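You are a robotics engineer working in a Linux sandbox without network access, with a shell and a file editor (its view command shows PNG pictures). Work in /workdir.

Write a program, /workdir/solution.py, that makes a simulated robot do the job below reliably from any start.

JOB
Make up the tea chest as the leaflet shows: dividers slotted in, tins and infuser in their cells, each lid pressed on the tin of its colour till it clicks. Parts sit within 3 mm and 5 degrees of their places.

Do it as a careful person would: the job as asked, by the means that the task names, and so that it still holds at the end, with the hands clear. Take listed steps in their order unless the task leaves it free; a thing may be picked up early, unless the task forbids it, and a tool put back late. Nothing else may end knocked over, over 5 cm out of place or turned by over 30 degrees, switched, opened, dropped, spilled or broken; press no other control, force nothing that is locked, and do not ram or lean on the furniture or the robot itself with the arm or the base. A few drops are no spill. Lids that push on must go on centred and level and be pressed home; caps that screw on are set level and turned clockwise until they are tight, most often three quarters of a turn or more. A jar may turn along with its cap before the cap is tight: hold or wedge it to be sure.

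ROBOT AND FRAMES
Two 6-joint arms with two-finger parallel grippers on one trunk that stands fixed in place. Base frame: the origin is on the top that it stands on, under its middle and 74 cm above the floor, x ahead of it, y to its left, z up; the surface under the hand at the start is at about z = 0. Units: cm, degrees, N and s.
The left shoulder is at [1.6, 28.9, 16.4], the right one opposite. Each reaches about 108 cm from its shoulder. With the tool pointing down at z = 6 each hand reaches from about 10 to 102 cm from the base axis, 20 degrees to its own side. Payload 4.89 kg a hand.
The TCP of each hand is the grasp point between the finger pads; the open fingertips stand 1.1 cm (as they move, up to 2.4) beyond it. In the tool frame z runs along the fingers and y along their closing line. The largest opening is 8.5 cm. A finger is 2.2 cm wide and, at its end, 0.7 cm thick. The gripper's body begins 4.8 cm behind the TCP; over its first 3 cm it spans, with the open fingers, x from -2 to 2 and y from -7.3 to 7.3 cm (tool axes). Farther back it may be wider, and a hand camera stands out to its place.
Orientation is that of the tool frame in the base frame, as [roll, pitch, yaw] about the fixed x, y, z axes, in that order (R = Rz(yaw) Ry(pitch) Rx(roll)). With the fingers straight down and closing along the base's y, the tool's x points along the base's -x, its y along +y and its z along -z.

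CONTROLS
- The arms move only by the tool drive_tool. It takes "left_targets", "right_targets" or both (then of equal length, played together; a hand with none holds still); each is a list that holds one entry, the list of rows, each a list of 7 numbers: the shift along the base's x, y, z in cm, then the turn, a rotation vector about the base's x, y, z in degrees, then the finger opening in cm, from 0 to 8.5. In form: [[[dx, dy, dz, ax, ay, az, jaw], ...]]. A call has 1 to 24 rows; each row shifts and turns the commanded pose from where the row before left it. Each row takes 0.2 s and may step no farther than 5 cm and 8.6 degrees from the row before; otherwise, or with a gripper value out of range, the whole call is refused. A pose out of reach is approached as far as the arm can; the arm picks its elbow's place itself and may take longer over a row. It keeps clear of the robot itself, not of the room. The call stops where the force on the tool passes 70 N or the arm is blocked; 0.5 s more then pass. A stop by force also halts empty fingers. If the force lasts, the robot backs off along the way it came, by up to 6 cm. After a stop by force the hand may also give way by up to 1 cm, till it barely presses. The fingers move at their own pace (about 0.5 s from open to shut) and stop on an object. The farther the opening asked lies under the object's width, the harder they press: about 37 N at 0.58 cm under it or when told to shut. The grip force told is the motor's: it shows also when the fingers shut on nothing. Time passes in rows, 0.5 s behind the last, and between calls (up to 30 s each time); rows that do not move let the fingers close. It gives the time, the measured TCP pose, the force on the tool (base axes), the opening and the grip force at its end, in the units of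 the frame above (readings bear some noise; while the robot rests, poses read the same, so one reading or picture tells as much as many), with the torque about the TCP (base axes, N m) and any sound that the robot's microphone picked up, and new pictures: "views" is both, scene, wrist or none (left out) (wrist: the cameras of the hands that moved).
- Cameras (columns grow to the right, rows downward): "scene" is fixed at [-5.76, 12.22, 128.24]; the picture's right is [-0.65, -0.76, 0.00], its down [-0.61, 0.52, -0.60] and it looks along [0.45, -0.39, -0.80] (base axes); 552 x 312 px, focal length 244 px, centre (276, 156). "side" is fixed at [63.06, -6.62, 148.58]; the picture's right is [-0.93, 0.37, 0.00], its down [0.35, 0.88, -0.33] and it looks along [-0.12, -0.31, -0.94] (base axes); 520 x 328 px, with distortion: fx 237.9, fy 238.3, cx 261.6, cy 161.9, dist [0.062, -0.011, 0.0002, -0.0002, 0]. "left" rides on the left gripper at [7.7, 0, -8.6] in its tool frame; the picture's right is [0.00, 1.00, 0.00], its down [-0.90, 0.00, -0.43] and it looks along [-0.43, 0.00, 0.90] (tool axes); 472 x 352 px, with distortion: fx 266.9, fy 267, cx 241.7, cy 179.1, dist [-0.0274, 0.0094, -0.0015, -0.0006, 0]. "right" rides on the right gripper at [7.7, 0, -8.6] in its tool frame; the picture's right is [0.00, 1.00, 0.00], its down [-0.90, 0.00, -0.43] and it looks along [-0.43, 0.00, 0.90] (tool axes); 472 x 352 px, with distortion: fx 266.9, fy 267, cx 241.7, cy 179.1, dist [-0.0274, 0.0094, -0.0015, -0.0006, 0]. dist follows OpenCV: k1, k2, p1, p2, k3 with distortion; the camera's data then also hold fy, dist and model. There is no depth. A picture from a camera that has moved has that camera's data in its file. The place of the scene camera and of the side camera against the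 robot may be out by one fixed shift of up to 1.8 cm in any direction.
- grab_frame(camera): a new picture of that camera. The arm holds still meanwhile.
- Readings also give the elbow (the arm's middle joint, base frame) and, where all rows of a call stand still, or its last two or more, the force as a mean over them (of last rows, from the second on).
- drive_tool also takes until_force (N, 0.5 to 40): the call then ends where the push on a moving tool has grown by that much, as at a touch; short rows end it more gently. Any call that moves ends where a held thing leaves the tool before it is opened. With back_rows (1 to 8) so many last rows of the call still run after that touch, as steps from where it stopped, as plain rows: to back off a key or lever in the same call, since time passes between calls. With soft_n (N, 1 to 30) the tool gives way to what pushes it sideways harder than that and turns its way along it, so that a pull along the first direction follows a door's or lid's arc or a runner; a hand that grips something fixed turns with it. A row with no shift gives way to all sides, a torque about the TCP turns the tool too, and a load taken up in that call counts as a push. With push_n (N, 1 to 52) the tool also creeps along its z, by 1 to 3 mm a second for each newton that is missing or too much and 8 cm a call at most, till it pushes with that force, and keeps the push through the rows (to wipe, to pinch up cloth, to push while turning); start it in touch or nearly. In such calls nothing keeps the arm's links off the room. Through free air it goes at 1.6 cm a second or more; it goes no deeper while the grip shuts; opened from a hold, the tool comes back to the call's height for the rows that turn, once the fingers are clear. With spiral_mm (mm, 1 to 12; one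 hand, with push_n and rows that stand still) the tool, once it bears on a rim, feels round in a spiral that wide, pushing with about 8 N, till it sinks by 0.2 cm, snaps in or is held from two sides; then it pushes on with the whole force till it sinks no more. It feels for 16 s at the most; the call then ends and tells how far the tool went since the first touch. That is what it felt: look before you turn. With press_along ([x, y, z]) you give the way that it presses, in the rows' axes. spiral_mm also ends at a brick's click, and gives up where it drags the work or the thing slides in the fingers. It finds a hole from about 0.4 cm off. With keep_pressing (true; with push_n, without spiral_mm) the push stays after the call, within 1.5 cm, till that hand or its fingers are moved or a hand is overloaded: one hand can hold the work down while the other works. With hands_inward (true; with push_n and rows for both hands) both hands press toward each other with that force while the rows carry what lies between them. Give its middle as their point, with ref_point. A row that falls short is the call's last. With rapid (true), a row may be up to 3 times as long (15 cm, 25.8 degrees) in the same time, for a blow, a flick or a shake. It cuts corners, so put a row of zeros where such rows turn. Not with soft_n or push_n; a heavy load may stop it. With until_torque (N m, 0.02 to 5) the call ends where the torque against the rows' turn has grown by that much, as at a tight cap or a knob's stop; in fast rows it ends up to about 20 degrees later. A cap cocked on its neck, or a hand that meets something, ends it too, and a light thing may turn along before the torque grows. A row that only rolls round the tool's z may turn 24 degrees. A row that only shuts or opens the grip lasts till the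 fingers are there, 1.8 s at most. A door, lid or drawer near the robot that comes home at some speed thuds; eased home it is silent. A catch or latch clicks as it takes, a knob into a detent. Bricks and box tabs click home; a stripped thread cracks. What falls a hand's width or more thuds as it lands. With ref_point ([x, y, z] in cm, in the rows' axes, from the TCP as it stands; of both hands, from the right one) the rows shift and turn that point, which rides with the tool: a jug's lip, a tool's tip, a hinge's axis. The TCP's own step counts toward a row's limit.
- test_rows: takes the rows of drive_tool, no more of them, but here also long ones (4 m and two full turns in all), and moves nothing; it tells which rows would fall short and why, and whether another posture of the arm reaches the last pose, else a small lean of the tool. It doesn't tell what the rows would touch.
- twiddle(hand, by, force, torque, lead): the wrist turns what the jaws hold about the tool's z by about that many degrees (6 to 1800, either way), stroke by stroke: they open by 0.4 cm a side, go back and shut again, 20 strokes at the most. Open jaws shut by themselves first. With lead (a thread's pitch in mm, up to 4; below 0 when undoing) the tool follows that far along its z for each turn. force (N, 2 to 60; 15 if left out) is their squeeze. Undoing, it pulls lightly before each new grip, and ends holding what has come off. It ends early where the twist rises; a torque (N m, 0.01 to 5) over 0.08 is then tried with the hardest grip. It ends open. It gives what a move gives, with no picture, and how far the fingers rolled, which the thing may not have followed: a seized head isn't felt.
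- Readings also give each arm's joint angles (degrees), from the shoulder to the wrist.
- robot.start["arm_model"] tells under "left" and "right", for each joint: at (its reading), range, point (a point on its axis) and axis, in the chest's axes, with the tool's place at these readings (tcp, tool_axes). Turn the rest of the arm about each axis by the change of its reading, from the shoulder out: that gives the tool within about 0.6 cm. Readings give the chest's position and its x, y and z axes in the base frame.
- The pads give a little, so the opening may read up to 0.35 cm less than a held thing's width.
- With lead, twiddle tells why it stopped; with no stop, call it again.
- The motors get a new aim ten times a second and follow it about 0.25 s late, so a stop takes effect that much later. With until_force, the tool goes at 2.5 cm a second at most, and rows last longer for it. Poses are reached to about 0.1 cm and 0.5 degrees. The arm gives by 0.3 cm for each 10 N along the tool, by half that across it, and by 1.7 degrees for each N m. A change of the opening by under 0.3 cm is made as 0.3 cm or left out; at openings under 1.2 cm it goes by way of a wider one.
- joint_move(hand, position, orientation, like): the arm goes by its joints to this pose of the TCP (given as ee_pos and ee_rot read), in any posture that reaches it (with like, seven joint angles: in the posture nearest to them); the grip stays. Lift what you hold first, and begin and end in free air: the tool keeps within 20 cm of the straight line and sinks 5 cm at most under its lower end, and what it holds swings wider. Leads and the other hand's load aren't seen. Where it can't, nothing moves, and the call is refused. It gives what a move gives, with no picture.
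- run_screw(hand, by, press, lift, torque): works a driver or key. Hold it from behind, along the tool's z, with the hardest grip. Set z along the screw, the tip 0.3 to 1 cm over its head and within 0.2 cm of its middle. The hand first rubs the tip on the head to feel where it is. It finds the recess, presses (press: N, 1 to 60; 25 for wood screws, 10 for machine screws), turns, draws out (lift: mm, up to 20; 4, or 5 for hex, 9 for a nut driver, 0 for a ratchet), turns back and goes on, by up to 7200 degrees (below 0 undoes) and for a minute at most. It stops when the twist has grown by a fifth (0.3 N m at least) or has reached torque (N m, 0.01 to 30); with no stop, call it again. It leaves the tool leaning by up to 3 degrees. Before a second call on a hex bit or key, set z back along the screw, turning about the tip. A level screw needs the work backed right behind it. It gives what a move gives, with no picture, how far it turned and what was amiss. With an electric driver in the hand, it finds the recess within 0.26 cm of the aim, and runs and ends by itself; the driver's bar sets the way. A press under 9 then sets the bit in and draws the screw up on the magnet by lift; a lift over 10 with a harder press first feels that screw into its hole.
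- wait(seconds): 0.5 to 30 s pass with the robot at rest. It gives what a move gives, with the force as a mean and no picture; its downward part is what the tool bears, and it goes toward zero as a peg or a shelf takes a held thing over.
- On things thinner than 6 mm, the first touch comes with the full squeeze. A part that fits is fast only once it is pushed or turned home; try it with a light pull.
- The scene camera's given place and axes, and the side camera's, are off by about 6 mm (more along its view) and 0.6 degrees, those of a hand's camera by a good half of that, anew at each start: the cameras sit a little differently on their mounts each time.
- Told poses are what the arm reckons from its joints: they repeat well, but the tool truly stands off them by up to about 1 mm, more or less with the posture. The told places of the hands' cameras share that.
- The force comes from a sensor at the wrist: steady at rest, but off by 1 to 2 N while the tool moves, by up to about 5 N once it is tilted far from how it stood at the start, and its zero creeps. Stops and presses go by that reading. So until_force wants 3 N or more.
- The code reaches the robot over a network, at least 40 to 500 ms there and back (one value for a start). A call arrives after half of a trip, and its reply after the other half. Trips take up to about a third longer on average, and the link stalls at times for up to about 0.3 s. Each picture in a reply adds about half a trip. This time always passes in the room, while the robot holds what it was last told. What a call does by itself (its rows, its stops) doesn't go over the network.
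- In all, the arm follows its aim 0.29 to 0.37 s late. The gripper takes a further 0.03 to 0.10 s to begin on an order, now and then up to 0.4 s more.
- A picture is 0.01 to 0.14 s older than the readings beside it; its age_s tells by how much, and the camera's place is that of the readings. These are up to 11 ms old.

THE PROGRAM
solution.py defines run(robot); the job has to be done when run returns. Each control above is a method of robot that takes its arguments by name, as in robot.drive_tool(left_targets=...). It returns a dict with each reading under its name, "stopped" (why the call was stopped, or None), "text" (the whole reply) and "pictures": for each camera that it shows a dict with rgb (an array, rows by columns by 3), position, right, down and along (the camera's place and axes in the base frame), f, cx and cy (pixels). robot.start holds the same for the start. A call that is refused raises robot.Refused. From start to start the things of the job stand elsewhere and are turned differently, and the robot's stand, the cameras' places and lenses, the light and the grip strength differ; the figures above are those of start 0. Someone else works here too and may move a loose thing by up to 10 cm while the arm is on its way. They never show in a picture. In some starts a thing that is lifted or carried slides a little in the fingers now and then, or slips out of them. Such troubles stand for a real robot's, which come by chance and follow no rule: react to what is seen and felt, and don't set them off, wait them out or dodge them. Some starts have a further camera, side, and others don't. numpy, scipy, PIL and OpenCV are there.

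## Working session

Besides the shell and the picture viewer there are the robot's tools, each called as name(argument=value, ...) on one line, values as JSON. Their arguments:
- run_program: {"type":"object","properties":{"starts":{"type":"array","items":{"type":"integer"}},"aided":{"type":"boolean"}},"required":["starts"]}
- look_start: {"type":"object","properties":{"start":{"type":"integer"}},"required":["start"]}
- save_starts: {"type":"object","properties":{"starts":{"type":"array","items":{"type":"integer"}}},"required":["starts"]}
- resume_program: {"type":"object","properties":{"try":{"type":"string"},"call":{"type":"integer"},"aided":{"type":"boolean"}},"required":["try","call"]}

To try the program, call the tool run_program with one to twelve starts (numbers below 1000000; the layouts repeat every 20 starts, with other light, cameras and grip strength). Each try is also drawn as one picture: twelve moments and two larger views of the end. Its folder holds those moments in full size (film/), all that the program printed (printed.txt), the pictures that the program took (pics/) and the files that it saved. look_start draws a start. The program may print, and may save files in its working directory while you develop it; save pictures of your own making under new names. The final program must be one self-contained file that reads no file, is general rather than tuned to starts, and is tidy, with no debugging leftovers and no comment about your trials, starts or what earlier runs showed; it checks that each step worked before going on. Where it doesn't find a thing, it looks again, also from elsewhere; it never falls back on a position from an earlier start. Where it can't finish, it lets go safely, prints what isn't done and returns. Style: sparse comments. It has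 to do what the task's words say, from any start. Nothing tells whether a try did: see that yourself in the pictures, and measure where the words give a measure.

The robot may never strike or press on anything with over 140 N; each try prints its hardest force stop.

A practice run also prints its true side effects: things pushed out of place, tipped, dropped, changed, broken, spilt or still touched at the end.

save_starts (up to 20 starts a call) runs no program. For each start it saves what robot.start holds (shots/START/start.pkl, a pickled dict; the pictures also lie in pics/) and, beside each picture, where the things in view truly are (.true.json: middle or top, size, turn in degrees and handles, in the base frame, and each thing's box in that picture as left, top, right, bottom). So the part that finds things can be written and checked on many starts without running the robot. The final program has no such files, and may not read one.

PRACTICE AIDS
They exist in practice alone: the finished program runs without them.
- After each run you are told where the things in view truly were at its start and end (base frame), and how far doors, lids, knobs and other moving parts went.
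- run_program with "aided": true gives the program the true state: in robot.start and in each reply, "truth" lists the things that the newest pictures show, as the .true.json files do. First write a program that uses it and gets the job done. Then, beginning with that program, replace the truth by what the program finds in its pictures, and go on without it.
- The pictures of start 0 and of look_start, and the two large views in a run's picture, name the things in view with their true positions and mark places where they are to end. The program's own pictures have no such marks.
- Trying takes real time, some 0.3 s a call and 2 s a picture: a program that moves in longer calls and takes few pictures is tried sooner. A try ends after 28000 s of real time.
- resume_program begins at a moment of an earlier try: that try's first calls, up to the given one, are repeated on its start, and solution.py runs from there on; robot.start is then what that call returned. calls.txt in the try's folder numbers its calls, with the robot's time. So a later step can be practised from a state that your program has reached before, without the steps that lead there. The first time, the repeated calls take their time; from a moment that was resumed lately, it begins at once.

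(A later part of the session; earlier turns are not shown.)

run_program(starts=[17,18,19,24,25,29,35,23], aided=true)

```text
start 17: the program ran to its end; ended at 925 s after 413 calls; force stops 0; side effects: none; picture: runs/031_start17/film.png
truly, at the start (base frame, cm): wooden tea chest middle [32.7, -3.0, 2.4], turned -6.0 degrees; long divider middle [43.9, -29.9, 2.8], turned -87.0 degrees; short divider middle [32.9, -30.5, 2.8], turned -87.0 degrees; short divider middle [38.4, -30.2, 2.8], turned -87.0 degrees; red tea tin middle [22.0, 19.3, 5.8], turned -99.0 degrees; blue tea tin middle [32.5, 27.8, 5.8], turned -99.0 degrees; green tea tin middle [39.8, 16.5, 5.8], turned -99.0 degrees; yellow tea tin middle [30.9, 17.9, 5.8], turned -99.0 degrees; purple tea tin middle [23.6, 29.2, 5.8], turned -99.0 degrees; tea infuser middle [41.4, 26.4, 5.5], turned -99.0 degrees; red tin lid middle [28.1, -38.3, 2.8], turned -87.0 degrees; blue tin lid middle [21.5, -27.3, 2.8], turned -87.0 degrees; green tin lid middle [27.3, -23.3, 2.8], turned -87.0 degrees; yellow tin lid middle [21.9, -34.9, 2.8], turned -87.0 degrees; purple tin lid middle [27.7, -30.8, 2.8], turned -87.0 degrees; tea chest leaflet middle [65.8, -5.3, 13.3], turned -83.0 degrees
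truly, at the end (base frame, cm): wooden tea chest middle [32.7, -3.0, 2.4], turned -6.0 degrees; long divider middle [32.7, -3.0, 2.8], turned -6.0 degrees; short divider middle [29.7, -2.7, 2.8], turned 84.0 degrees; short divider middle [35.8, -3.4, 2.8], turned 84.0 degrees; red tea tin middle [26.9, 0.7, 4.6], turned -96.0 degrees; blue tea tin middle [33.0, 0.0, 4.6], turned -96.0 degrees; green tea tin middle [39.2, -0.7, 4.6], turned -96.0 degrees; yellow tea tin middle [26.3, -5.4, 4.6], turned 173.0 degrees; purple tea tin middle [38.5, -6.7, 4.6], turned 174.0 degrees; tea infuser middle [32.3, -6.1, 4.3], turned -151.0 degrees; red tin lid middle [26.9, 0.7, 8.2], turned -3.0 degrees; blue tin lid middle [33.0, 0.0, 8.2], turned -63.0 degrees; green tin lid middle [39.2, -0.7, 8.2], turned -63.0 degrees; yellow tin lid middle [26.3, -5.4, 8.2], turned -64.0 degrees; purple tin lid middle [38.5, -6.7, 8.2], turned -63.0 degrees; divider board middle [32.9, -30.5, 1.0], turned -87.0 degrees
The tea chest is made up.

start 18: the program ran to its end; ended at 1191 s after 515 calls; force stops 0; side effects: none; picture: runs/031_start18/film.png
truly, at the start (base frame, cm): wooden tea chest middle [34.6, -5.2, 2.4], turned 31.0 degrees; long divider middle [44.0, -30.5, 2.8], turned -91.0 degrees; short divider middle [33.0, -30.4, 2.8], turned -91.0 degrees; short divider middle [38.5, -30.4, 2.8], turned -91.0 degrees; red tea tin middle [25.4, 19.5, 5.8], turned -82.0 degrees; blue tea tin middle [33.0, 30.6, 5.8], turned -82.0 degrees; green tea tin middle [43.2, 21.9, 5.8], turned -82.0 degrees; yellow tea tin middle [34.3, 20.7, 5.8], turned -82.0 degrees; purple tea tin middle [24.1, 29.5, 5.8], turned -82.0 degrees; tea infuser middle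 [41.9, 31.8, 5.5], turned -82.0 degrees; red tin lid middle [27.7, -37.8, 2.8], turned -91.0 degrees; blue tin lid middle [21.8, -26.4, 2.8], turned -91.0 degrees; green tin lid middle [27.9, -22.8, 2.8], turned -91.0 degrees; yellow tin lid middle [21.8, -34.0, 2.8], turned -91.0 degrees; purple tin lid middle [27.8, -30.3, 2.8], turned -91.0 degrees; tea chest leaflet middle [64.6, -10.7, 13.3], turned -87.0 degrees
truly, at the end (base frame, cm): wooden tea chest middle [34.6, -5.2, 2.4], turned 31.0 degrees; long divider middle [34.6, -5.2, 2.8], turned 31.0 degrees; short divider middle [37.2, -3.7, 2.8], turned 121.0 degrees; short divider middle [32.0, -6.8, 2.8], turned 121.0 degrees; red tea tin middle [27.9, -5.7, 4.6], turned -149.0 degrees; blue tea tin middle [33.0, -2.7, 4.6], turned -60.0 degrees; green tea tin middle [38.3, 0.4, 4.6], turned -59.0 degrees; yellow tea tin middle [30.9, -10.9, 4.6], turned -148.0 degrees; purple tea tin middle [41.4, -4.7, 4.6], turned -58.0 degrees; tea infuser middle [36.2, -7.8, 4.3], turned 174.0 degrees; red tin lid middle [27.9, -5.7, 8.2], turned -14.0 degrees; blue tin lid middle [33.0, -2.7, 8.2], turned -69.0 degrees; green tin lid middle [38.3, 0.4, 8.2], turned -74.0 degrees; yellow tin lid middle [30.9, -10.9, 8.2], turned -58.0 degrees; purple tin lid middle [41.4, -4.7, 8.2], turned -29.0 degrees; divider board middle [33.0, -30.4, 1.0], turned -91.0 degrees
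short divider: it slid in the fingers
short divider: it slid in the fingers
blue tin: it slid in the fingers
blue lid: stopped in row 10 (right hand): the held thing left the tool; the commanded pose is now the measured one
The tea chest is made up.

start 19: the program ran to its end; ended at 965 s after 507 calls; force stops 0; side effects: none; picture: runs/031_start19/film.png
truly, at the start (base frame, cm): wooden tea chest middle [34.8, -2.8, 2.4], turned -158.0 degrees; long divider middle [42.2, -34.2, 2.8], turned -77.0 degrees; short divider middle [31.5, -36.6, 2.8], turned -77.0 degrees; short divider middle [36.8, -35.4, 2.8], turned -77.0 degrees; red tea tin middle [26.0, 18.5, 5.8], turned -90.0 degrees; blue tea tin middle [35.0, 28.5, 5.8], turned -90.0 degrees; green tea tin middle [44.0, 18.5, 5.8], turned -90.0 degrees; yellow tea tin middle [35.0, 18.5, 5.8], turned -90.0 degrees; purple tea tin middle [26.0, 28.5, 5.8], turned -90.0 degrees; tea infuser middle [44.0, 28.5, 5.5], turned -90.0 degrees; red tin lid middle [28.0, -45.1, 2.8], turned -77.0 degrees; blue tin lid middle [19.7, -35.3, 2.8], turned -77.0 degrees; green tin lid middle [24.7, -30.4, 2.8], turned -77.0 degrees; yellow tin lid middle [21.4, -42.8, 2.8], turned -77.0 degrees; purple tin lid middle [26.4, -37.7, 2.8], turned -77.0 degrees; tea tin board middle [35.0, 23.5, 1.0], turned -90.0 degrees
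truly, at the end (base frame, cm): wooden tea chest middle [34.8, -2.8, 2.4], turned -158.0 degrees; long divider middle [34.8, -2.8, 2.8], turned 22.0 degrees; short divider middle [31.9, -3.9, 2.8], turned 112.0 degrees; short divider middle [37.6, -1.6, 2.8], turned 112.0 degrees; red tea tin middle [41.6, -3.2, 4.6], turned -158.0 degrees; blue tea tin middle [35.9, -5.6, 4.6], turned -68.0 degrees; green tea tin middle [30.2, -7.8, 4.6], turned -68.0 degrees; yellow tea tin middle [39.3, 2.4, 4.6], turned -158.0 degrees; purple tea tin middle [28.0, -2.2, 4.6], turned -158.0 degrees; tea infuser middle [33.6, 0.1, 4.3], turned -113.0 degrees; red tin lid middle [41.6, -3.2, 8.2], turned 5.0 degrees; blue tin lid middle [35.9, -5.6, 8.2], turned -71.0 degrees; green tin lid middle [30.2, -7.8, 8.2], turned -41.0 degrees; yellow tin lid middle [39.3, 2.4, 8.2], turned -25.0 degrees; purple tin lid middle [28.0, -2.2, 8.2], turned -11.0 degrees; divider board middle [31.5, -36.6, 1.0], turned -77.0 degrees
short divider: it slid in the fingers
yellow tin: it slid in the fingers
purple tin: it slid in the fingers
purple tin: it slid in the fingers
The tea chest is made up.

start 24: the program ran to its end; ended at 888 s after 408 calls; force stops 0; side effects: none; picture: runs/031_start24/film.png
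truly, at the start (base frame, cm): wooden tea chest middle [31.6, 0.2, 2.4], turned -86.0 degrees; long divider middle [43.3, -24.6, 2.8], turned -93.0 degrees; short divider middle [32.3, -24.1, 2.8], turned -93.0 degrees; short divider middle [37.8, -24.3, 2.8], turned -93.0 degrees; red tea tin middle [24.2, 25.4, 5.8], turned -96.0 degrees; blue tea tin middle [34.2, 34.4, 5.8], turned -96.0 degrees; green tea tin middle [42.1, 23.5, 5.8], turned -96.0 degrees; yellow tea tin middle [33.2, 24.4, 5.8], turned -96.0 degrees; purple tea tin middle [25.3, 35.3, 5.8], turned -96.0 degrees; tea infuser middle [43.2, 33.4, 5.5], turned -96.0 degrees; red tin lid middle [26.7, -31.4, 2.8], turned -93.0 degrees; blue tin lid middle [21.2, -19.8, 2.8], turned -93.0 degrees; green tin lid middle [27.4, -16.4, 2.8], turned -93.0 degrees; yellow tin lid middle [20.9, -27.4, 2.8], turned -93.0 degrees; purple tin lid middle [27.1, -23.9, 2.8], turned -93.0 degrees; tea chest leaflet middle [62.6, -12.0, 13.3], turned -103.0 degrees
truly, at the end (base frame, cm): wooden tea chest middle [31.6, 0.2, 2.4], turned -86.0 degrees; long divider middle [31.6, 0.2, 2.8], turned -85.0 degrees; short divider middle [31.4, 3.2, 2.8], turned -176.0 degrees; short divider middle [31.9, -2.8, 2.8], turned -176.0 degrees; red tea tin middle [34.2, 6.5, 4.6], turned -86.0 degrees; blue tea tin middle [34.7, 0.5, 4.6], turned -176.0 degrees; green tea tin middle [35.2, -5.7, 4.6], turned -176.0 degrees; yellow tea tin middle [28.1, 6.0, 4.6], turned -85.0 degrees; purple tea tin middle [28.9, -6.2, 4.6], turned -85.0 degrees; tea infuser middle [28.5, 0.0, 4.3], turned -137.0 degrees; red tin lid middle [34.2, 6.5, 8.2], turned -29.0 degrees; blue tin lid middle [34.7, 0.5, 8.2], turned -89.0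 degrees; green tin lid middle [35.2, -5.7, 8.2], turned -88.0 degrees; yellow tin lid middle [28.1, 6.0, 8.2], turned -72.0 degrees; purple tin lid middle [28.9, -6.2, 8.2], turned -72.0 degrees; tea tin board middle [33.7, 29.4, 1.0], turned -96.0 degrees
The tea chest is made up.

start 25: the program ran to its end; ended at 954 s after 453 calls; force stops 0; side effects: none; picture: runs/031_start25/film.png
truly, at the start (base frame, cm): wooden tea chest middle [32.2, -7.0, 2.4], turned 110.0 degrees; long divider middle [43.0, -37.7, 2.8], turned -100.0 degrees; short divider middle [32.2, -35.8, 2.8], turned -100.0 degrees; short divider middle [37.6, -36.7, 2.8], turned -100.0 degrees; red tea tin middle [25.8, 15.8, 5.8], turned -74.0 degrees; blue tea tin middle [31.7, 27.9, 5.8], turned -74.0 degrees; green tea tin middle [43.1, 20.8, 5.8], turned -74.0 degrees; yellow tea tin middle [34.5, 18.3, 5.8], turned -74.0 degrees; purple tea tin middle [23.0, 25.4, 5.8], turned -74.0 degrees; tea infuser middle [40.3, 30.4, 5.5], turned -74.0 degrees; red tin lid middle [25.8, -42.2, 2.8], turned -100.0 degrees; blue tin lid middle [21.8, -30.1, 2.8], turned -100.0 degrees; green tin lid middle [28.4, -27.5, 2.8], turned -100.0 degrees; yellow tin lid middle [20.5, -37.5, 2.8], turned -100.0 degrees; purple tin lid middle [27.1, -34.8, 2.8], turned -100.0 degrees; tea chest leaflet middle [66.3, -8.8, 13.3], turned -92.0 degrees
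truly, at the end (base frame, cm): wooden tea chest middle [32.2, -7.0, 2.4], turned 110.0 degrees; long divider middle [32.2, -7.0, 2.8], turned 110.0 degrees; short divider middle [33.3, -9.9, 2.8], turned 20.0 degrees; short divider middle [31.2, -4.2, 2.8], turned 20.0 degrees; red tea tin middle [31.5, -13.8, 4.6], turned -70.0 degrees; blue tea tin middle [29.4, -8.0, 4.6], turned -160.0 degrees; green tea tin middle [27.3, -2.4, 4.6], turned -160.0 degrees; yellow tea tin middle [37.3, -11.8, 4.6], turned -70.0 degrees; purple tea tin middle [32.9, -0.3, 4.6], turned -70.0 degrees; tea infuser middle [35.1, -6.0, 4.3], turned -99.0 degrees; red tin lid middle [31.5, -13.8, 8.2], turned -65.0 degrees; blue tin lid middle [29.4, -8.0, 8.2], turned -81.0 degrees; green tin lid middle [27.3, -2.4, 8.2], turned -26.0 degrees; yellow tin lid middle [37.3, -11.8, 8.2], turned -96.0 degrees; purple tin lid middle [32.9, -0.3, 8.2], turned -49.0 degrees; divider board middle [32.2, -35.8, 1.0], turned -100.0 degrees
green lid: the grip is amiss
The tea chest is made up.

start 29: the program ran to its end; ended at 960 s after 476 calls; force stops 0; side effects: none; picture: runs/031_start29/film.png
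truly, at the start (base frame, cm): wooden tea chest middle [38.3, 1.0, 2.4], turned 110.0 degrees; long divider middle [43.2, -28.8, 2.8], turned -92.0 degrees; short divider middle [32.2, -28.4, 2.8], turned -92.0 degrees; short divider middle [37.7, -28.6, 2.8], turned -92.0 degrees; red tea tin middle [24.6, 22.3, 5.8], turned -78.0 degrees; blue tea tin middle [31.3, 34.0, 5.8], turned -78.0 degrees; green tea tin middle [42.2, 26.2, 5.8], turned -78.0 degrees; yellow tea tin middle [33.4, 24.3, 5.8], turned -78.0 degrees; purple tea tin middle [22.5, 32.1, 5.8], turned -78.0 degrees; tea infuser middle [40.1, 35.9, 5.5], turned -78.0 degrees; red tin lid middle [26.8, -35.8, 2.8], turned -92.0 degrees; blue tin lid middle [21.2, -24.3, 2.8], turned -92.0 degrees; green tin lid middle [27.3, -20.8, 2.8], turned -92.0 degrees; yellow tin lid middle [20.9, -31.9, 2.8], turned -92.0 degrees; purple tin lid middle [27.1, -28.3, 2.8], turned -92.0 degrees; tea chest leaflet middle [63.5, -10.2, 13.3], turned -80.0 degrees
truly, at the end (base frame, cm): wooden tea chest middle [38.3, 1.0, 2.4], turned 110.0 degrees; long divider middle [38.3, 1.0, 2.8], turned -70.0 degrees; short divider middle [39.3, -1.8, 2.8], turned -160.0 degrees; short divider middle [37.3, 3.8, 2.8], turned -160.0 degrees; red tea tin middle [37.5, -5.8, 4.6], turned -159.0 degrees; blue tea tin middle [35.4, -0.2, 4.6], turned -160.0 degrees; green tea tin middle [33.4, 5.6, 4.6], turned -159.0 degrees; yellow tea tin middle [43.3, -3.8, 4.6], turned -69.0 degrees; purple tea tin middle [39.0, 7.7, 4.6], turned 21.0 degrees; tea infuser middle [41.2, 2.0, 4.3], turned -132.0 degrees; red tin lid middle [37.5, -5.8, 8.2], turned -42.0 degrees; blue tin lid middle [35.4, -0.2, 8.2], turned -57.0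 degrees; green tin lid middle [33.4, 5.6, 8.2], turned -56.0 degrees; yellow tin lid middle [43.3, -3.8, 8.2], turned -68.0 degrees; purple tin lid middle [39.0, 7.7, 8.2], turned -41.0 degrees; tea tin board middle [32.3, 29.1, 1.0], turned -78.0 degrees
yellow lid: it slid in the fingers
infuser: stopped in row 11 (left hand): the held thing left the tool; the commanded pose is now the measured one
The tea chest is made up.

start 35: the program ran to its end; ended at 969 s after 413 calls; force stops 0; side effects: none; picture: runs/031_start35/film.png
truly, at the start (base frame, cm): wooden tea chest middle [27.0, -0.5, 2.4], turned -18.0 degrees; long divider middle [37.9, -24.6, 2.8], turned -82.0 degrees; short divider middle [27.0, -26.1, 2.8], turned -82.0 degrees; short divider middle [32.5, -25.3, 2.8], turned -82.0 degrees; red tea tin middle [18.3, 23.4, 5.8], turned -101.0 degrees; blue tea tin middle [29.1, 31.5, 5.8], turned -101.0 degrees; green tea tin middle [36.0, 20.0, 5.8], turned -101.0 degrees; yellow tea tin middle [27.2, 21.7, 5.8], turned -101.0 degrees; purple tea tin middle [20.2, 33.3, 5.8], turned -101.0 degrees; tea infuser middle [37.9, 29.8, 5.5], turned -101.0 degrees; red tin lid middle [22.9, -34.3, 2.8], turned -82.0 degrees; blue tin lid middle [15.4, -23.9, 2.8], turned -82.0 degrees; green tin lid middle [20.8, -19.4, 2.8], turned -82.0 degrees; yellow tin lid middle [16.5, -31.4, 2.8], turned -82.0 degrees; purple tin lid middle [21.9, -26.8, 2.8], turned -82.0 degrees; tea chest leaflet middle [55.8, 1.3, 13.3], turned -90.0 degrees
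truly, at the end (base frame, cm): wooden tea chest middle [27.0, -0.5, 2.4], turned -18.0 degrees; long divider middle [27.1, -0.4, 2.8], turned -18.0 degrees; short divider middle [30.0, -1.4, 2.8], turned 72.0 degrees; short divider middle [24.1, 0.5, 2.8], turned 72.0 degrees; red tea tin middle [22.2, 4.3, 4.6], turned -19.0 degrees; blue tea tin middle [28.0, 2.5, 4.6], turned -108.0 degrees; green tea tin middle [33.8, 0.6, 4.6], turned -109.0 degrees; yellow tea tin middle [20.3, -1.4, 4.6], turned 160.0 degrees; purple tea tin middle [32.0, -5.2, 4.6], turned 160.0 degrees; tea infuser middle [26.1, -3.4, 4.3], turned -168.0 degrees; red tin lid middle [22.2, 4.3, 8.2], turned -41.0 degrees; blue tin lid middle [28.0, 2.5, 8.2], turned -85.0 degrees; green tin lid middle [33.8, 0.6, 8.2], turned -71.0 degrees; yellow tin lid middle [20.3, -1.4, 8.2], turned -71.0 degrees; purple tin lid middle [32.0, -5.2, 8.2], turned -42.0 degrees; tea tin board middle [28.1, 26.6, 1.0], turned -101.0 degrees
The tea chest is made up.

start 23: the program ran to its end; ended at 877 s after 410 calls; force stops 0; side effects: none; picture: runs/031_start23/film.png
truly, at the start (base frame, cm): wooden tea chest middle [35.0, 0.1, 2.4], turned 127.0 degrees; long divider middle [46.7, -26.9, 2.8], turned -88.0 degrees; short divider middle [35.7, -27.2, 2.8], turned -88.0 degrees; short divider middle [41.2, -27.1, 2.8], turned -88.0 degrees; red tea tin middle [25.0, 23.8, 5.8], turned -86.0 degrees; blue tea tin middle [33.3, 34.4, 5.8], turned -86.0 degrees; green tea tin middle [43.0, 25.0, 5.8], turned -86.0 degrees; yellow tea tin middle [34.0, 24.4, 5.8], turned -86.0 degrees; purple tea tin middle [24.3, 33.8, 5.8], turned -86.0 degrees; tea infuser middle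 [42.3, 35.0, 5.5], turned -86.0 degrees; red tin lid middle [30.8, -34.9, 2.8], turned -88.0 degrees; blue tin lid middle [24.4, -23.8, 2.8], turned -88.0 degrees; green tin lid middle [30.3, -19.9, 2.8], turned -88.0 degrees; yellow tin lid middle [24.6, -31.4, 2.8], turned -88.0 degrees; purple tin lid middle [30.5, -27.4, 2.8], turned -88.0 degrees; tea chest leaflet middle [63.4, -6.3, 13.3], turned -89.0 degrees
truly, at the end (base frame, cm): wooden tea chest middle [35.0, 0.1, 2.4], turned 127.0 degrees; long divider middle [35.0, 0.1, 2.8], turned -53.0 degrees; short divider middle [36.9, -2.3, 2.8], turned -143.0 degrees; short divider middle [33.2, 2.5, 2.8], turned -143.0 degrees; red tea tin middle [36.3, -6.6, 4.6], turned -143.0 degrees; blue tea tin middle [32.6, -1.7, 4.6], turned -143.0 degrees; green tea tin middle [28.9, 3.1, 4.6], turned -142.0 degrees; yellow tea tin middle [41.2, -2.9, 4.6], turned -53.0 degrees; purple tea tin middle [33.8, 6.8, 4.6], turned 38.0 degrees; tea infuser middle [37.5, 1.9, 4.3], turned -110.0 degrees; red tin lid middle [36.3, -6.6, 8.2], turned -36.0 degrees; blue tin lid middle [32.6, -1.7, 8.2], turned -36.0 degrees; green tin lid middle [28.9, 3.1, 8.2], turned -35.0 degrees; yellow tin lid middle [41.2, -2.9, 8.2], turned -51.0 degrees; purple tin lid middle [33.8, 6.8, 8.2], turned -35.0 degrees; tea tin board middle [33.6, 29.4, 1.0], turned -86.0 degrees
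The tea chest is made up.
```

```bash
cd /workdir; ls; ls runs | tail -20; wc -l src/*.py; cat build.sh
```

```text
__pycache__
build.sh
collect.py
dev.py
dev0.py
explore1.py
lg.sh
mounts.pkl
pics
rb.py
runs
shots
show.py
show_layouts.py
solution.py
src
start0
t1.py
t10.py
t11.py
t12.py
t13.py
t14.py
t15.py
t16.py
t17.py
t18.py
t19.py
t2.py
t20.py
t21.py
t22.py
t23.py
t24.py
t25.py
t26.py
t27.py
t3.py
t4.py
t5.py
t6.py
t7.py
t8.py
t9.py
v
023_start12
023_start13
023_start14
023_start16
023_start2
024_start13
025_start13
026_start13
027_start13
028_start13
029_start13
030_start13
031_start17
031_start18
031_start19
031_start23
031_start24
031_start25
031_start29
031_start35
   73 src/a_motion.py
  187 src/b_shapes.py
  159 src/c_vision.py
   96 src/d_detect.py
  126 src/e_arm.py
  486 src/f_job.py
   99 src/z_debug.py
 1226 total
#!/bin/bash
cd /workdir
if [ "$1" = final ]; then cat src/[a-y]_*.py > solution.py; else cat src/[a-z]_*.py > solution.py; fi
python -m py_compile solution.py && wc -l solution.py
```

```bash
cd /workdir; cat src/a_motion.py src/b_shapes.py
```

```text
import itertools
import math

import cv2
import numpy as np
from scipy import fft
from scipy.spatial.transform import Rotation

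DOWN = np.diag([-1.0, 1.0, -1.0, 1.0])
WRIST = (0, 0, -24)


def pose(x=0.0, y=0.0, z=0.0, yaw=0.0, pitch=0.0, roll=0.0):
    T = np.eye(4)
    T[:3, :3] = Rotation.from_euler('xyz', [roll, pitch, yaw], degrees=True).as_matrix()
    T[:3, 3] = x, y, z
    return T


def unpose(T):
    roll, pitch, yaw = Rotation.from_matrix(T[:3, :3]).as_euler('xyz', degrees=True)
    return np.array([*T[:3, 3], yaw, pitch, roll])


def inv(T):
    return np.linalg.inv(T)


def apply(T, points):
    return np.asarray(points, float) @ T[:3, :3].T + T[:3, 3]


def twist(v):
    T = np.eye(4)
    T[:3, :3] = Rotation.from_rotvec(v[3:], degrees=True).as_matrix()
    T[:3, 3] = v[:3]
    return T


def gap(A, B):
    """Shift and turn, in the base axes, that take pose A to pose B."""
    turn = Rotation.from_matrix(B[:3, :3] @ A[:3, :3].T).as_rotvec(degrees=True)
    return np.r_[B[:3, 3] - A[:3, 3], turn]


def moved(T, step):
    out = twist(np.r_[0, 0, 0, step[3:]]) @ T if len(step) == 6 else T.copy()
    out[:3, 3] = T[:3, 3] + step[:3]
    return out


def raised(T, dz):
    return moved(T, (0, 0, dz))


def at_height(T, z):
    return raised(T, z - T[2, 3])


def upright(T):
    return T[2, 2] > 0.7


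def wrap(angle, period=360.0):
    return (angle + period / 2) % period - period / 2


def norm(v):
    return np.linalg.norm(v, axis=-1)


def unit(v):
    return v / np.maximum(norm(v), 1e-9)[..., None]


# Shapes: each has its origin in the middle of its underside, z up.

def block(x0, x1, y0, y1, z0, z1):
    return np.vstack([np.eye(3), -np.eye(3)]), np.array([x1, y1, z1, -x0, -y0, -z0], float)


def drum(r, z0, z1):
    a = np.radians(np.arange(0, 360, 15))
    sides = np.c_[np.cos(a), np.sin(a), 0 * a]
    return np.vstack([sides, [0, 0, 1], [0, 0, -1]]), np.r_[np.full(len(a), r * 0.991), z1, -z0]


def crosses(solid, points, eye, grow):
    """Which lines of sight from the points to the eye pass through the solid."""
    A, b = solid
    room, rate = b + grow - points @ A.T, (eye - points) @ A.T
    t = room / np.where(np.abs(rate) < 1e-9, 1e-9, rate)
    first = np.where(rate <= -1e-9, t, 0).max(1)
    last = np.where(rate > -1e-9, t, 1).min(1)
    return first < last


def line(a, b, weight=1.0, trim=0.12, step=0.25):
    """Edge samples, one per row: point, tangent, weight."""
    a, b = np.array(a, float), np.array(b, float)
    length, t = norm(b - a), unit(b - a)
    n = max(2, int((length - 2 * trim) / step) + 1)
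    s = np.linspace(trim, length - trim, n)[:, None]
    return np.c_[a + s * t, np.tile(t, (n, 1)), np.full(n, weight)]


def path(corners, z, closed=False, **kw):
    ends = list(corners) + list(corners[:1] if closed else [])
    return np.vstack([line((*a, z), (*b, z), **kw) for a, b in zip(ends, ends[1:])])


def rectangle(hx, hy, z, **kw):
    return path([(hx, hy), (-hx, hy), (-hx, -hy), (hx, -hy)], z, True, **kw)


def ring(r, z, weight=1.0, n=60):
    a = np.linspace(0, 2 * np.pi, n, endpoint=False)
    return np.c_[r * np.cos(a), r * np.sin(a), np.full(n, z), -np.sin(a), np.cos(a), 0 * a, np.full(n, weight)]


def rounded(edges, radius, eye, middle, side=1):
    """Outline of round edges whose cores are given, on the side away from the middle."""
    P = edges[:, :3]
    out = unit(np.cross(edges[:, 3:6], P - eye))
    out *= side * np.sign(((P - middle) * out).sum(1))[:, None]
    return np.c_[P + radius * out, edges[:, 3:]]


def flanks(r, z0, z1, eye, weight=1.0):
    far = norm(eye[:2])
    if far < 1.2 * r:
        return np.zeros((0, 7))
    angles = math.atan2(eye[1], eye[0]) + np.array([-1, 1]) * math.acos(r / far)
    return np.vstack([line((r * math.cos(a), r * math.sin(a), z0), (r * math.cos(a), r * math.sin(a), z1), weight)
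                      for a in angles])


QUADRANTS = ((1, 1), (-1, 1), (-1, -1), (1, -1))
PITCH, FLOOR, RIM, WALL = 6.1, 0.8, 4.8, 6.3


class Shape:
    """half, period: half sizes and symmetry; face, levels: height of its clearest outline, and what it may stand on.

    holds: fingertips' x and z and the tool's lean. depth: how far it sinks into its place.
    """
    depth, hover, aside, tolerance, push, pace = 4, 9.4, 0, 0.05, 10, 0.2
    levels, sunk, slack, squeeze, slanted_holds = (2, 0), -1, 0.3, 0.8, []


class Chest(Shape):
    half, period = np.array([9.8, 6.75, RIM / 2]), 180
    inner, groove = (8.9, 5.85), (0.3, 0.4)
    face, levels = RIM, (0,)

    def __init__(self):
        (X, Y, _), (x, y) = self.half, self.inner
        self.solids = [block(-X, X, -Y, Y, 0, FLOOR), block(x, X, -Y, Y, 0, RIM), block(-X, -x, -Y, Y, 0, RIM),
                       block(-X, X, y, Y, 0, RIM), block(-X, X, -Y, -y, 0, RIM)]

    def edges(self, eye):
        (X, Y, _), (x, y), (w, d) = self.half, self.inner, self.groove
        rows = [rectangle(X, Y, RIM)]
        for sx, sy in QUADRANTS:
            c = PITCH / 2
            rows += [path([(sx * x, sy * w), (sx * x, sy * y), (sx * (c + w), sy * y)], RIM, trim=0.25),
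                     line((sx * (c - w), sy * y, RIM), (0, sy * y, RIM), trim=0.2),
                     line((sx * X, sy * Y, 0.3), (sx * X, sy * Y, RIM), 0.5, trim=0.3)]
        return np.vstack(rows)


class Divider(Shape):
    period, face, levels, sunk = 180, 4, (0.8, 0, 2), 2.25
    hover, tolerance, push = 5.5, 0.025, 12

    def __init__(self, length, notches):
        self.half, self.notches = np.array([length / 2, 0.25, 2.0]), notches
        self.solids = [block(-length / 2, length / 2, -0.25, 0.25, 0, 4)]
        self.holds = [(-0.9, 2.0, 19)] if notches else [(-2.3, 1.9, lean) for lean in (0, 12, 22)]

    def edges(self, eye):
        X, Y, _ = self.half
        stops = [-X] + [c + s * 0.4 for c in self.notches for s in (-1, 1)] + [X]
        rows = [line((a, y, 4), (b, y, 4), trim=0.2) for a, b in zip(stops[::2], stops[1::2]) for y in (-Y, Y)]
        rows += [line((x, -Y, z), (x, Y, z), 3.0, trim=0.18, step=0.06) for x in (-X, X) for z in (0.05, 4)]
        rows += [line((sx * X, sy * Y, 0), (sx * X, sy * Y, 4), 0.5, trim=0.3) for sx, sy in QUADRANTS]
        return np.vstack(rows)


class Tin(Shape):
    half, period = np.array([2.65, 2.65, 3.75]), 90
    shoulder, corner, neck, bead = 6.5, 0.25, 1.7, 0.08
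    face, seat, paint = 6.3, 6.65, rectangle(2.2, 2.2, 6.5)[:, :3]
    holds = [(0, 4.5, 0), (-0.2, 4.65, 10), (-0.4, 4.8, 20), (-0.5, 4.9, 28)]
    slanted_holds = [(-0.4, 3.6, 50), (-0.6, 3.8, 62), (0.4, 3.6, -42)]

    def __init__(self):
        h = self.half[0] - 0.08
        self.solids = [block(-h, h, -h, h, 0.08, self.shoulder - 0.08), drum(self.neck, 0, 7.3)]

    def edges(self, eye):
        size = np.array([self.half[0], self.half[1], self.shoulder / 2])
        centre, core, box = size * [0, 0, 1], size - self.corner, []
        for a, b in itertools.combinations(np.vstack([np.eye(3), -np.eye(3)]), 2):
            if a @ b == 0 and (a @ (eye - centre) > abs(a @ size)) != (b @ (eye - centre) > abs(b @ size)):
                middle, along = centre + (a + b) * core, np.cross(a, b) * core
                box.append(line(middle - along, middle + along, 0.4 if (a + b)[2] < 0 else 1, trim=0.3))
        box = rounded(np.vstack(box), self.corner, eye, centre)
        mouth = ring(self.neck, 7.5 - self.bead, 0.5)
        middle = np.array([0, 0, 7.5 - self.bead])
        return np.vstack([box, rounded(mouth, self.bead, eye, middle), rounded(mouth, self.bead, eye, middle, -1)])


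class Lid(Shape):
    half, period = np.array([2.05, 2.05, 0.75]), None
    corner, brim = 0.06, 1.42
    face, paint = 1.36, ring(1.5, 1.5)[:, :3]
    depth, hover, aside, tolerance, push, pace = 0.85, 3.2, 4.5, 0.03, 4, 0.07
    holds = [(0, 0.4, 0), (0, 0.5, 10), (0.1, 0.6, 18), (0.2, 0.65, 25), (0.2, 0.75, 30)]

    def __init__(self):
        self.solids = [drum(self.half[0] - 0.03, 0.03, self.brim - 0.03)]

    def edges(self, eye):
        R, r = self.half[0], self.corner
        rims = np.vstack([ring(R - r, self.brim - r), ring(R - r, r)])
        return np.vstack([rounded(rims, r, eye, np.array([0, 0, self.brim / 2])), flanks(R, r, self.brim - r, eye)])


class Infuser(Shape):
    half, period = np.array([2.65, 2.65, 3.5]), None
    body, mouth, collar, bead = 2.5, 2.35, 5.7, 0.09
    face, paint = 6.9, ring(1.8, 6.9)[:, :3]
    holds = [(0, 5.8, 0), (0, 5.9, 10), (0, 6.0, 20), (0, 6.1, 28)]
    slanted_holds = [(-0.3, 3.2, 50), (-0.4, 3.4, 62), (0.3, 3.2, -42)]
    slack, squeeze = 0.19, 0.35

    def __init__(self):
        self.solids = [drum(self.body, 0, 6.8)]

    def edges(self, eye):
        r, middle = self.bead, np.array([0, 0, 7 - self.bead])
        outer, inner = ring(self.half[0] - r, 7 - r), ring(self.mouth + r, 7 - r)
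        return np.vstack([rounded(outer, r, eye, middle), rounded(inner, r, eye, middle, -1), ring(2.6, self.collar),
                          ring(self.body, 0, 0.5), flanks(self.body, 0.2, self.collar, eye)])


class Lying(Shape):
    """The plan of a shape that has fallen on its side; stances: its poses in that plan; foot: its paint near the base."""
    period = 180

    def __init__(self, shape):
        r, _, h = shape.half
        self.half, self.face = np.array([h, r, r]), 2 * r - 0.2 if shape.period else r
        self.paint = rectangle(h - 1.5, r - 1.3, self.face)[:, :3]
        self.foot = np.array([(-r, y, z) for y in (-1.2, 0, 1.2) for z in (0.45, 0.7, 1.6)])
        self.stances = [pose(yaw=yaw) @ pose(-h, 0, r, 0, 90) for yaw in (0, 180)]

    def edges(self, eye):
        return rectangle(*self.half[:2], self.face)
```

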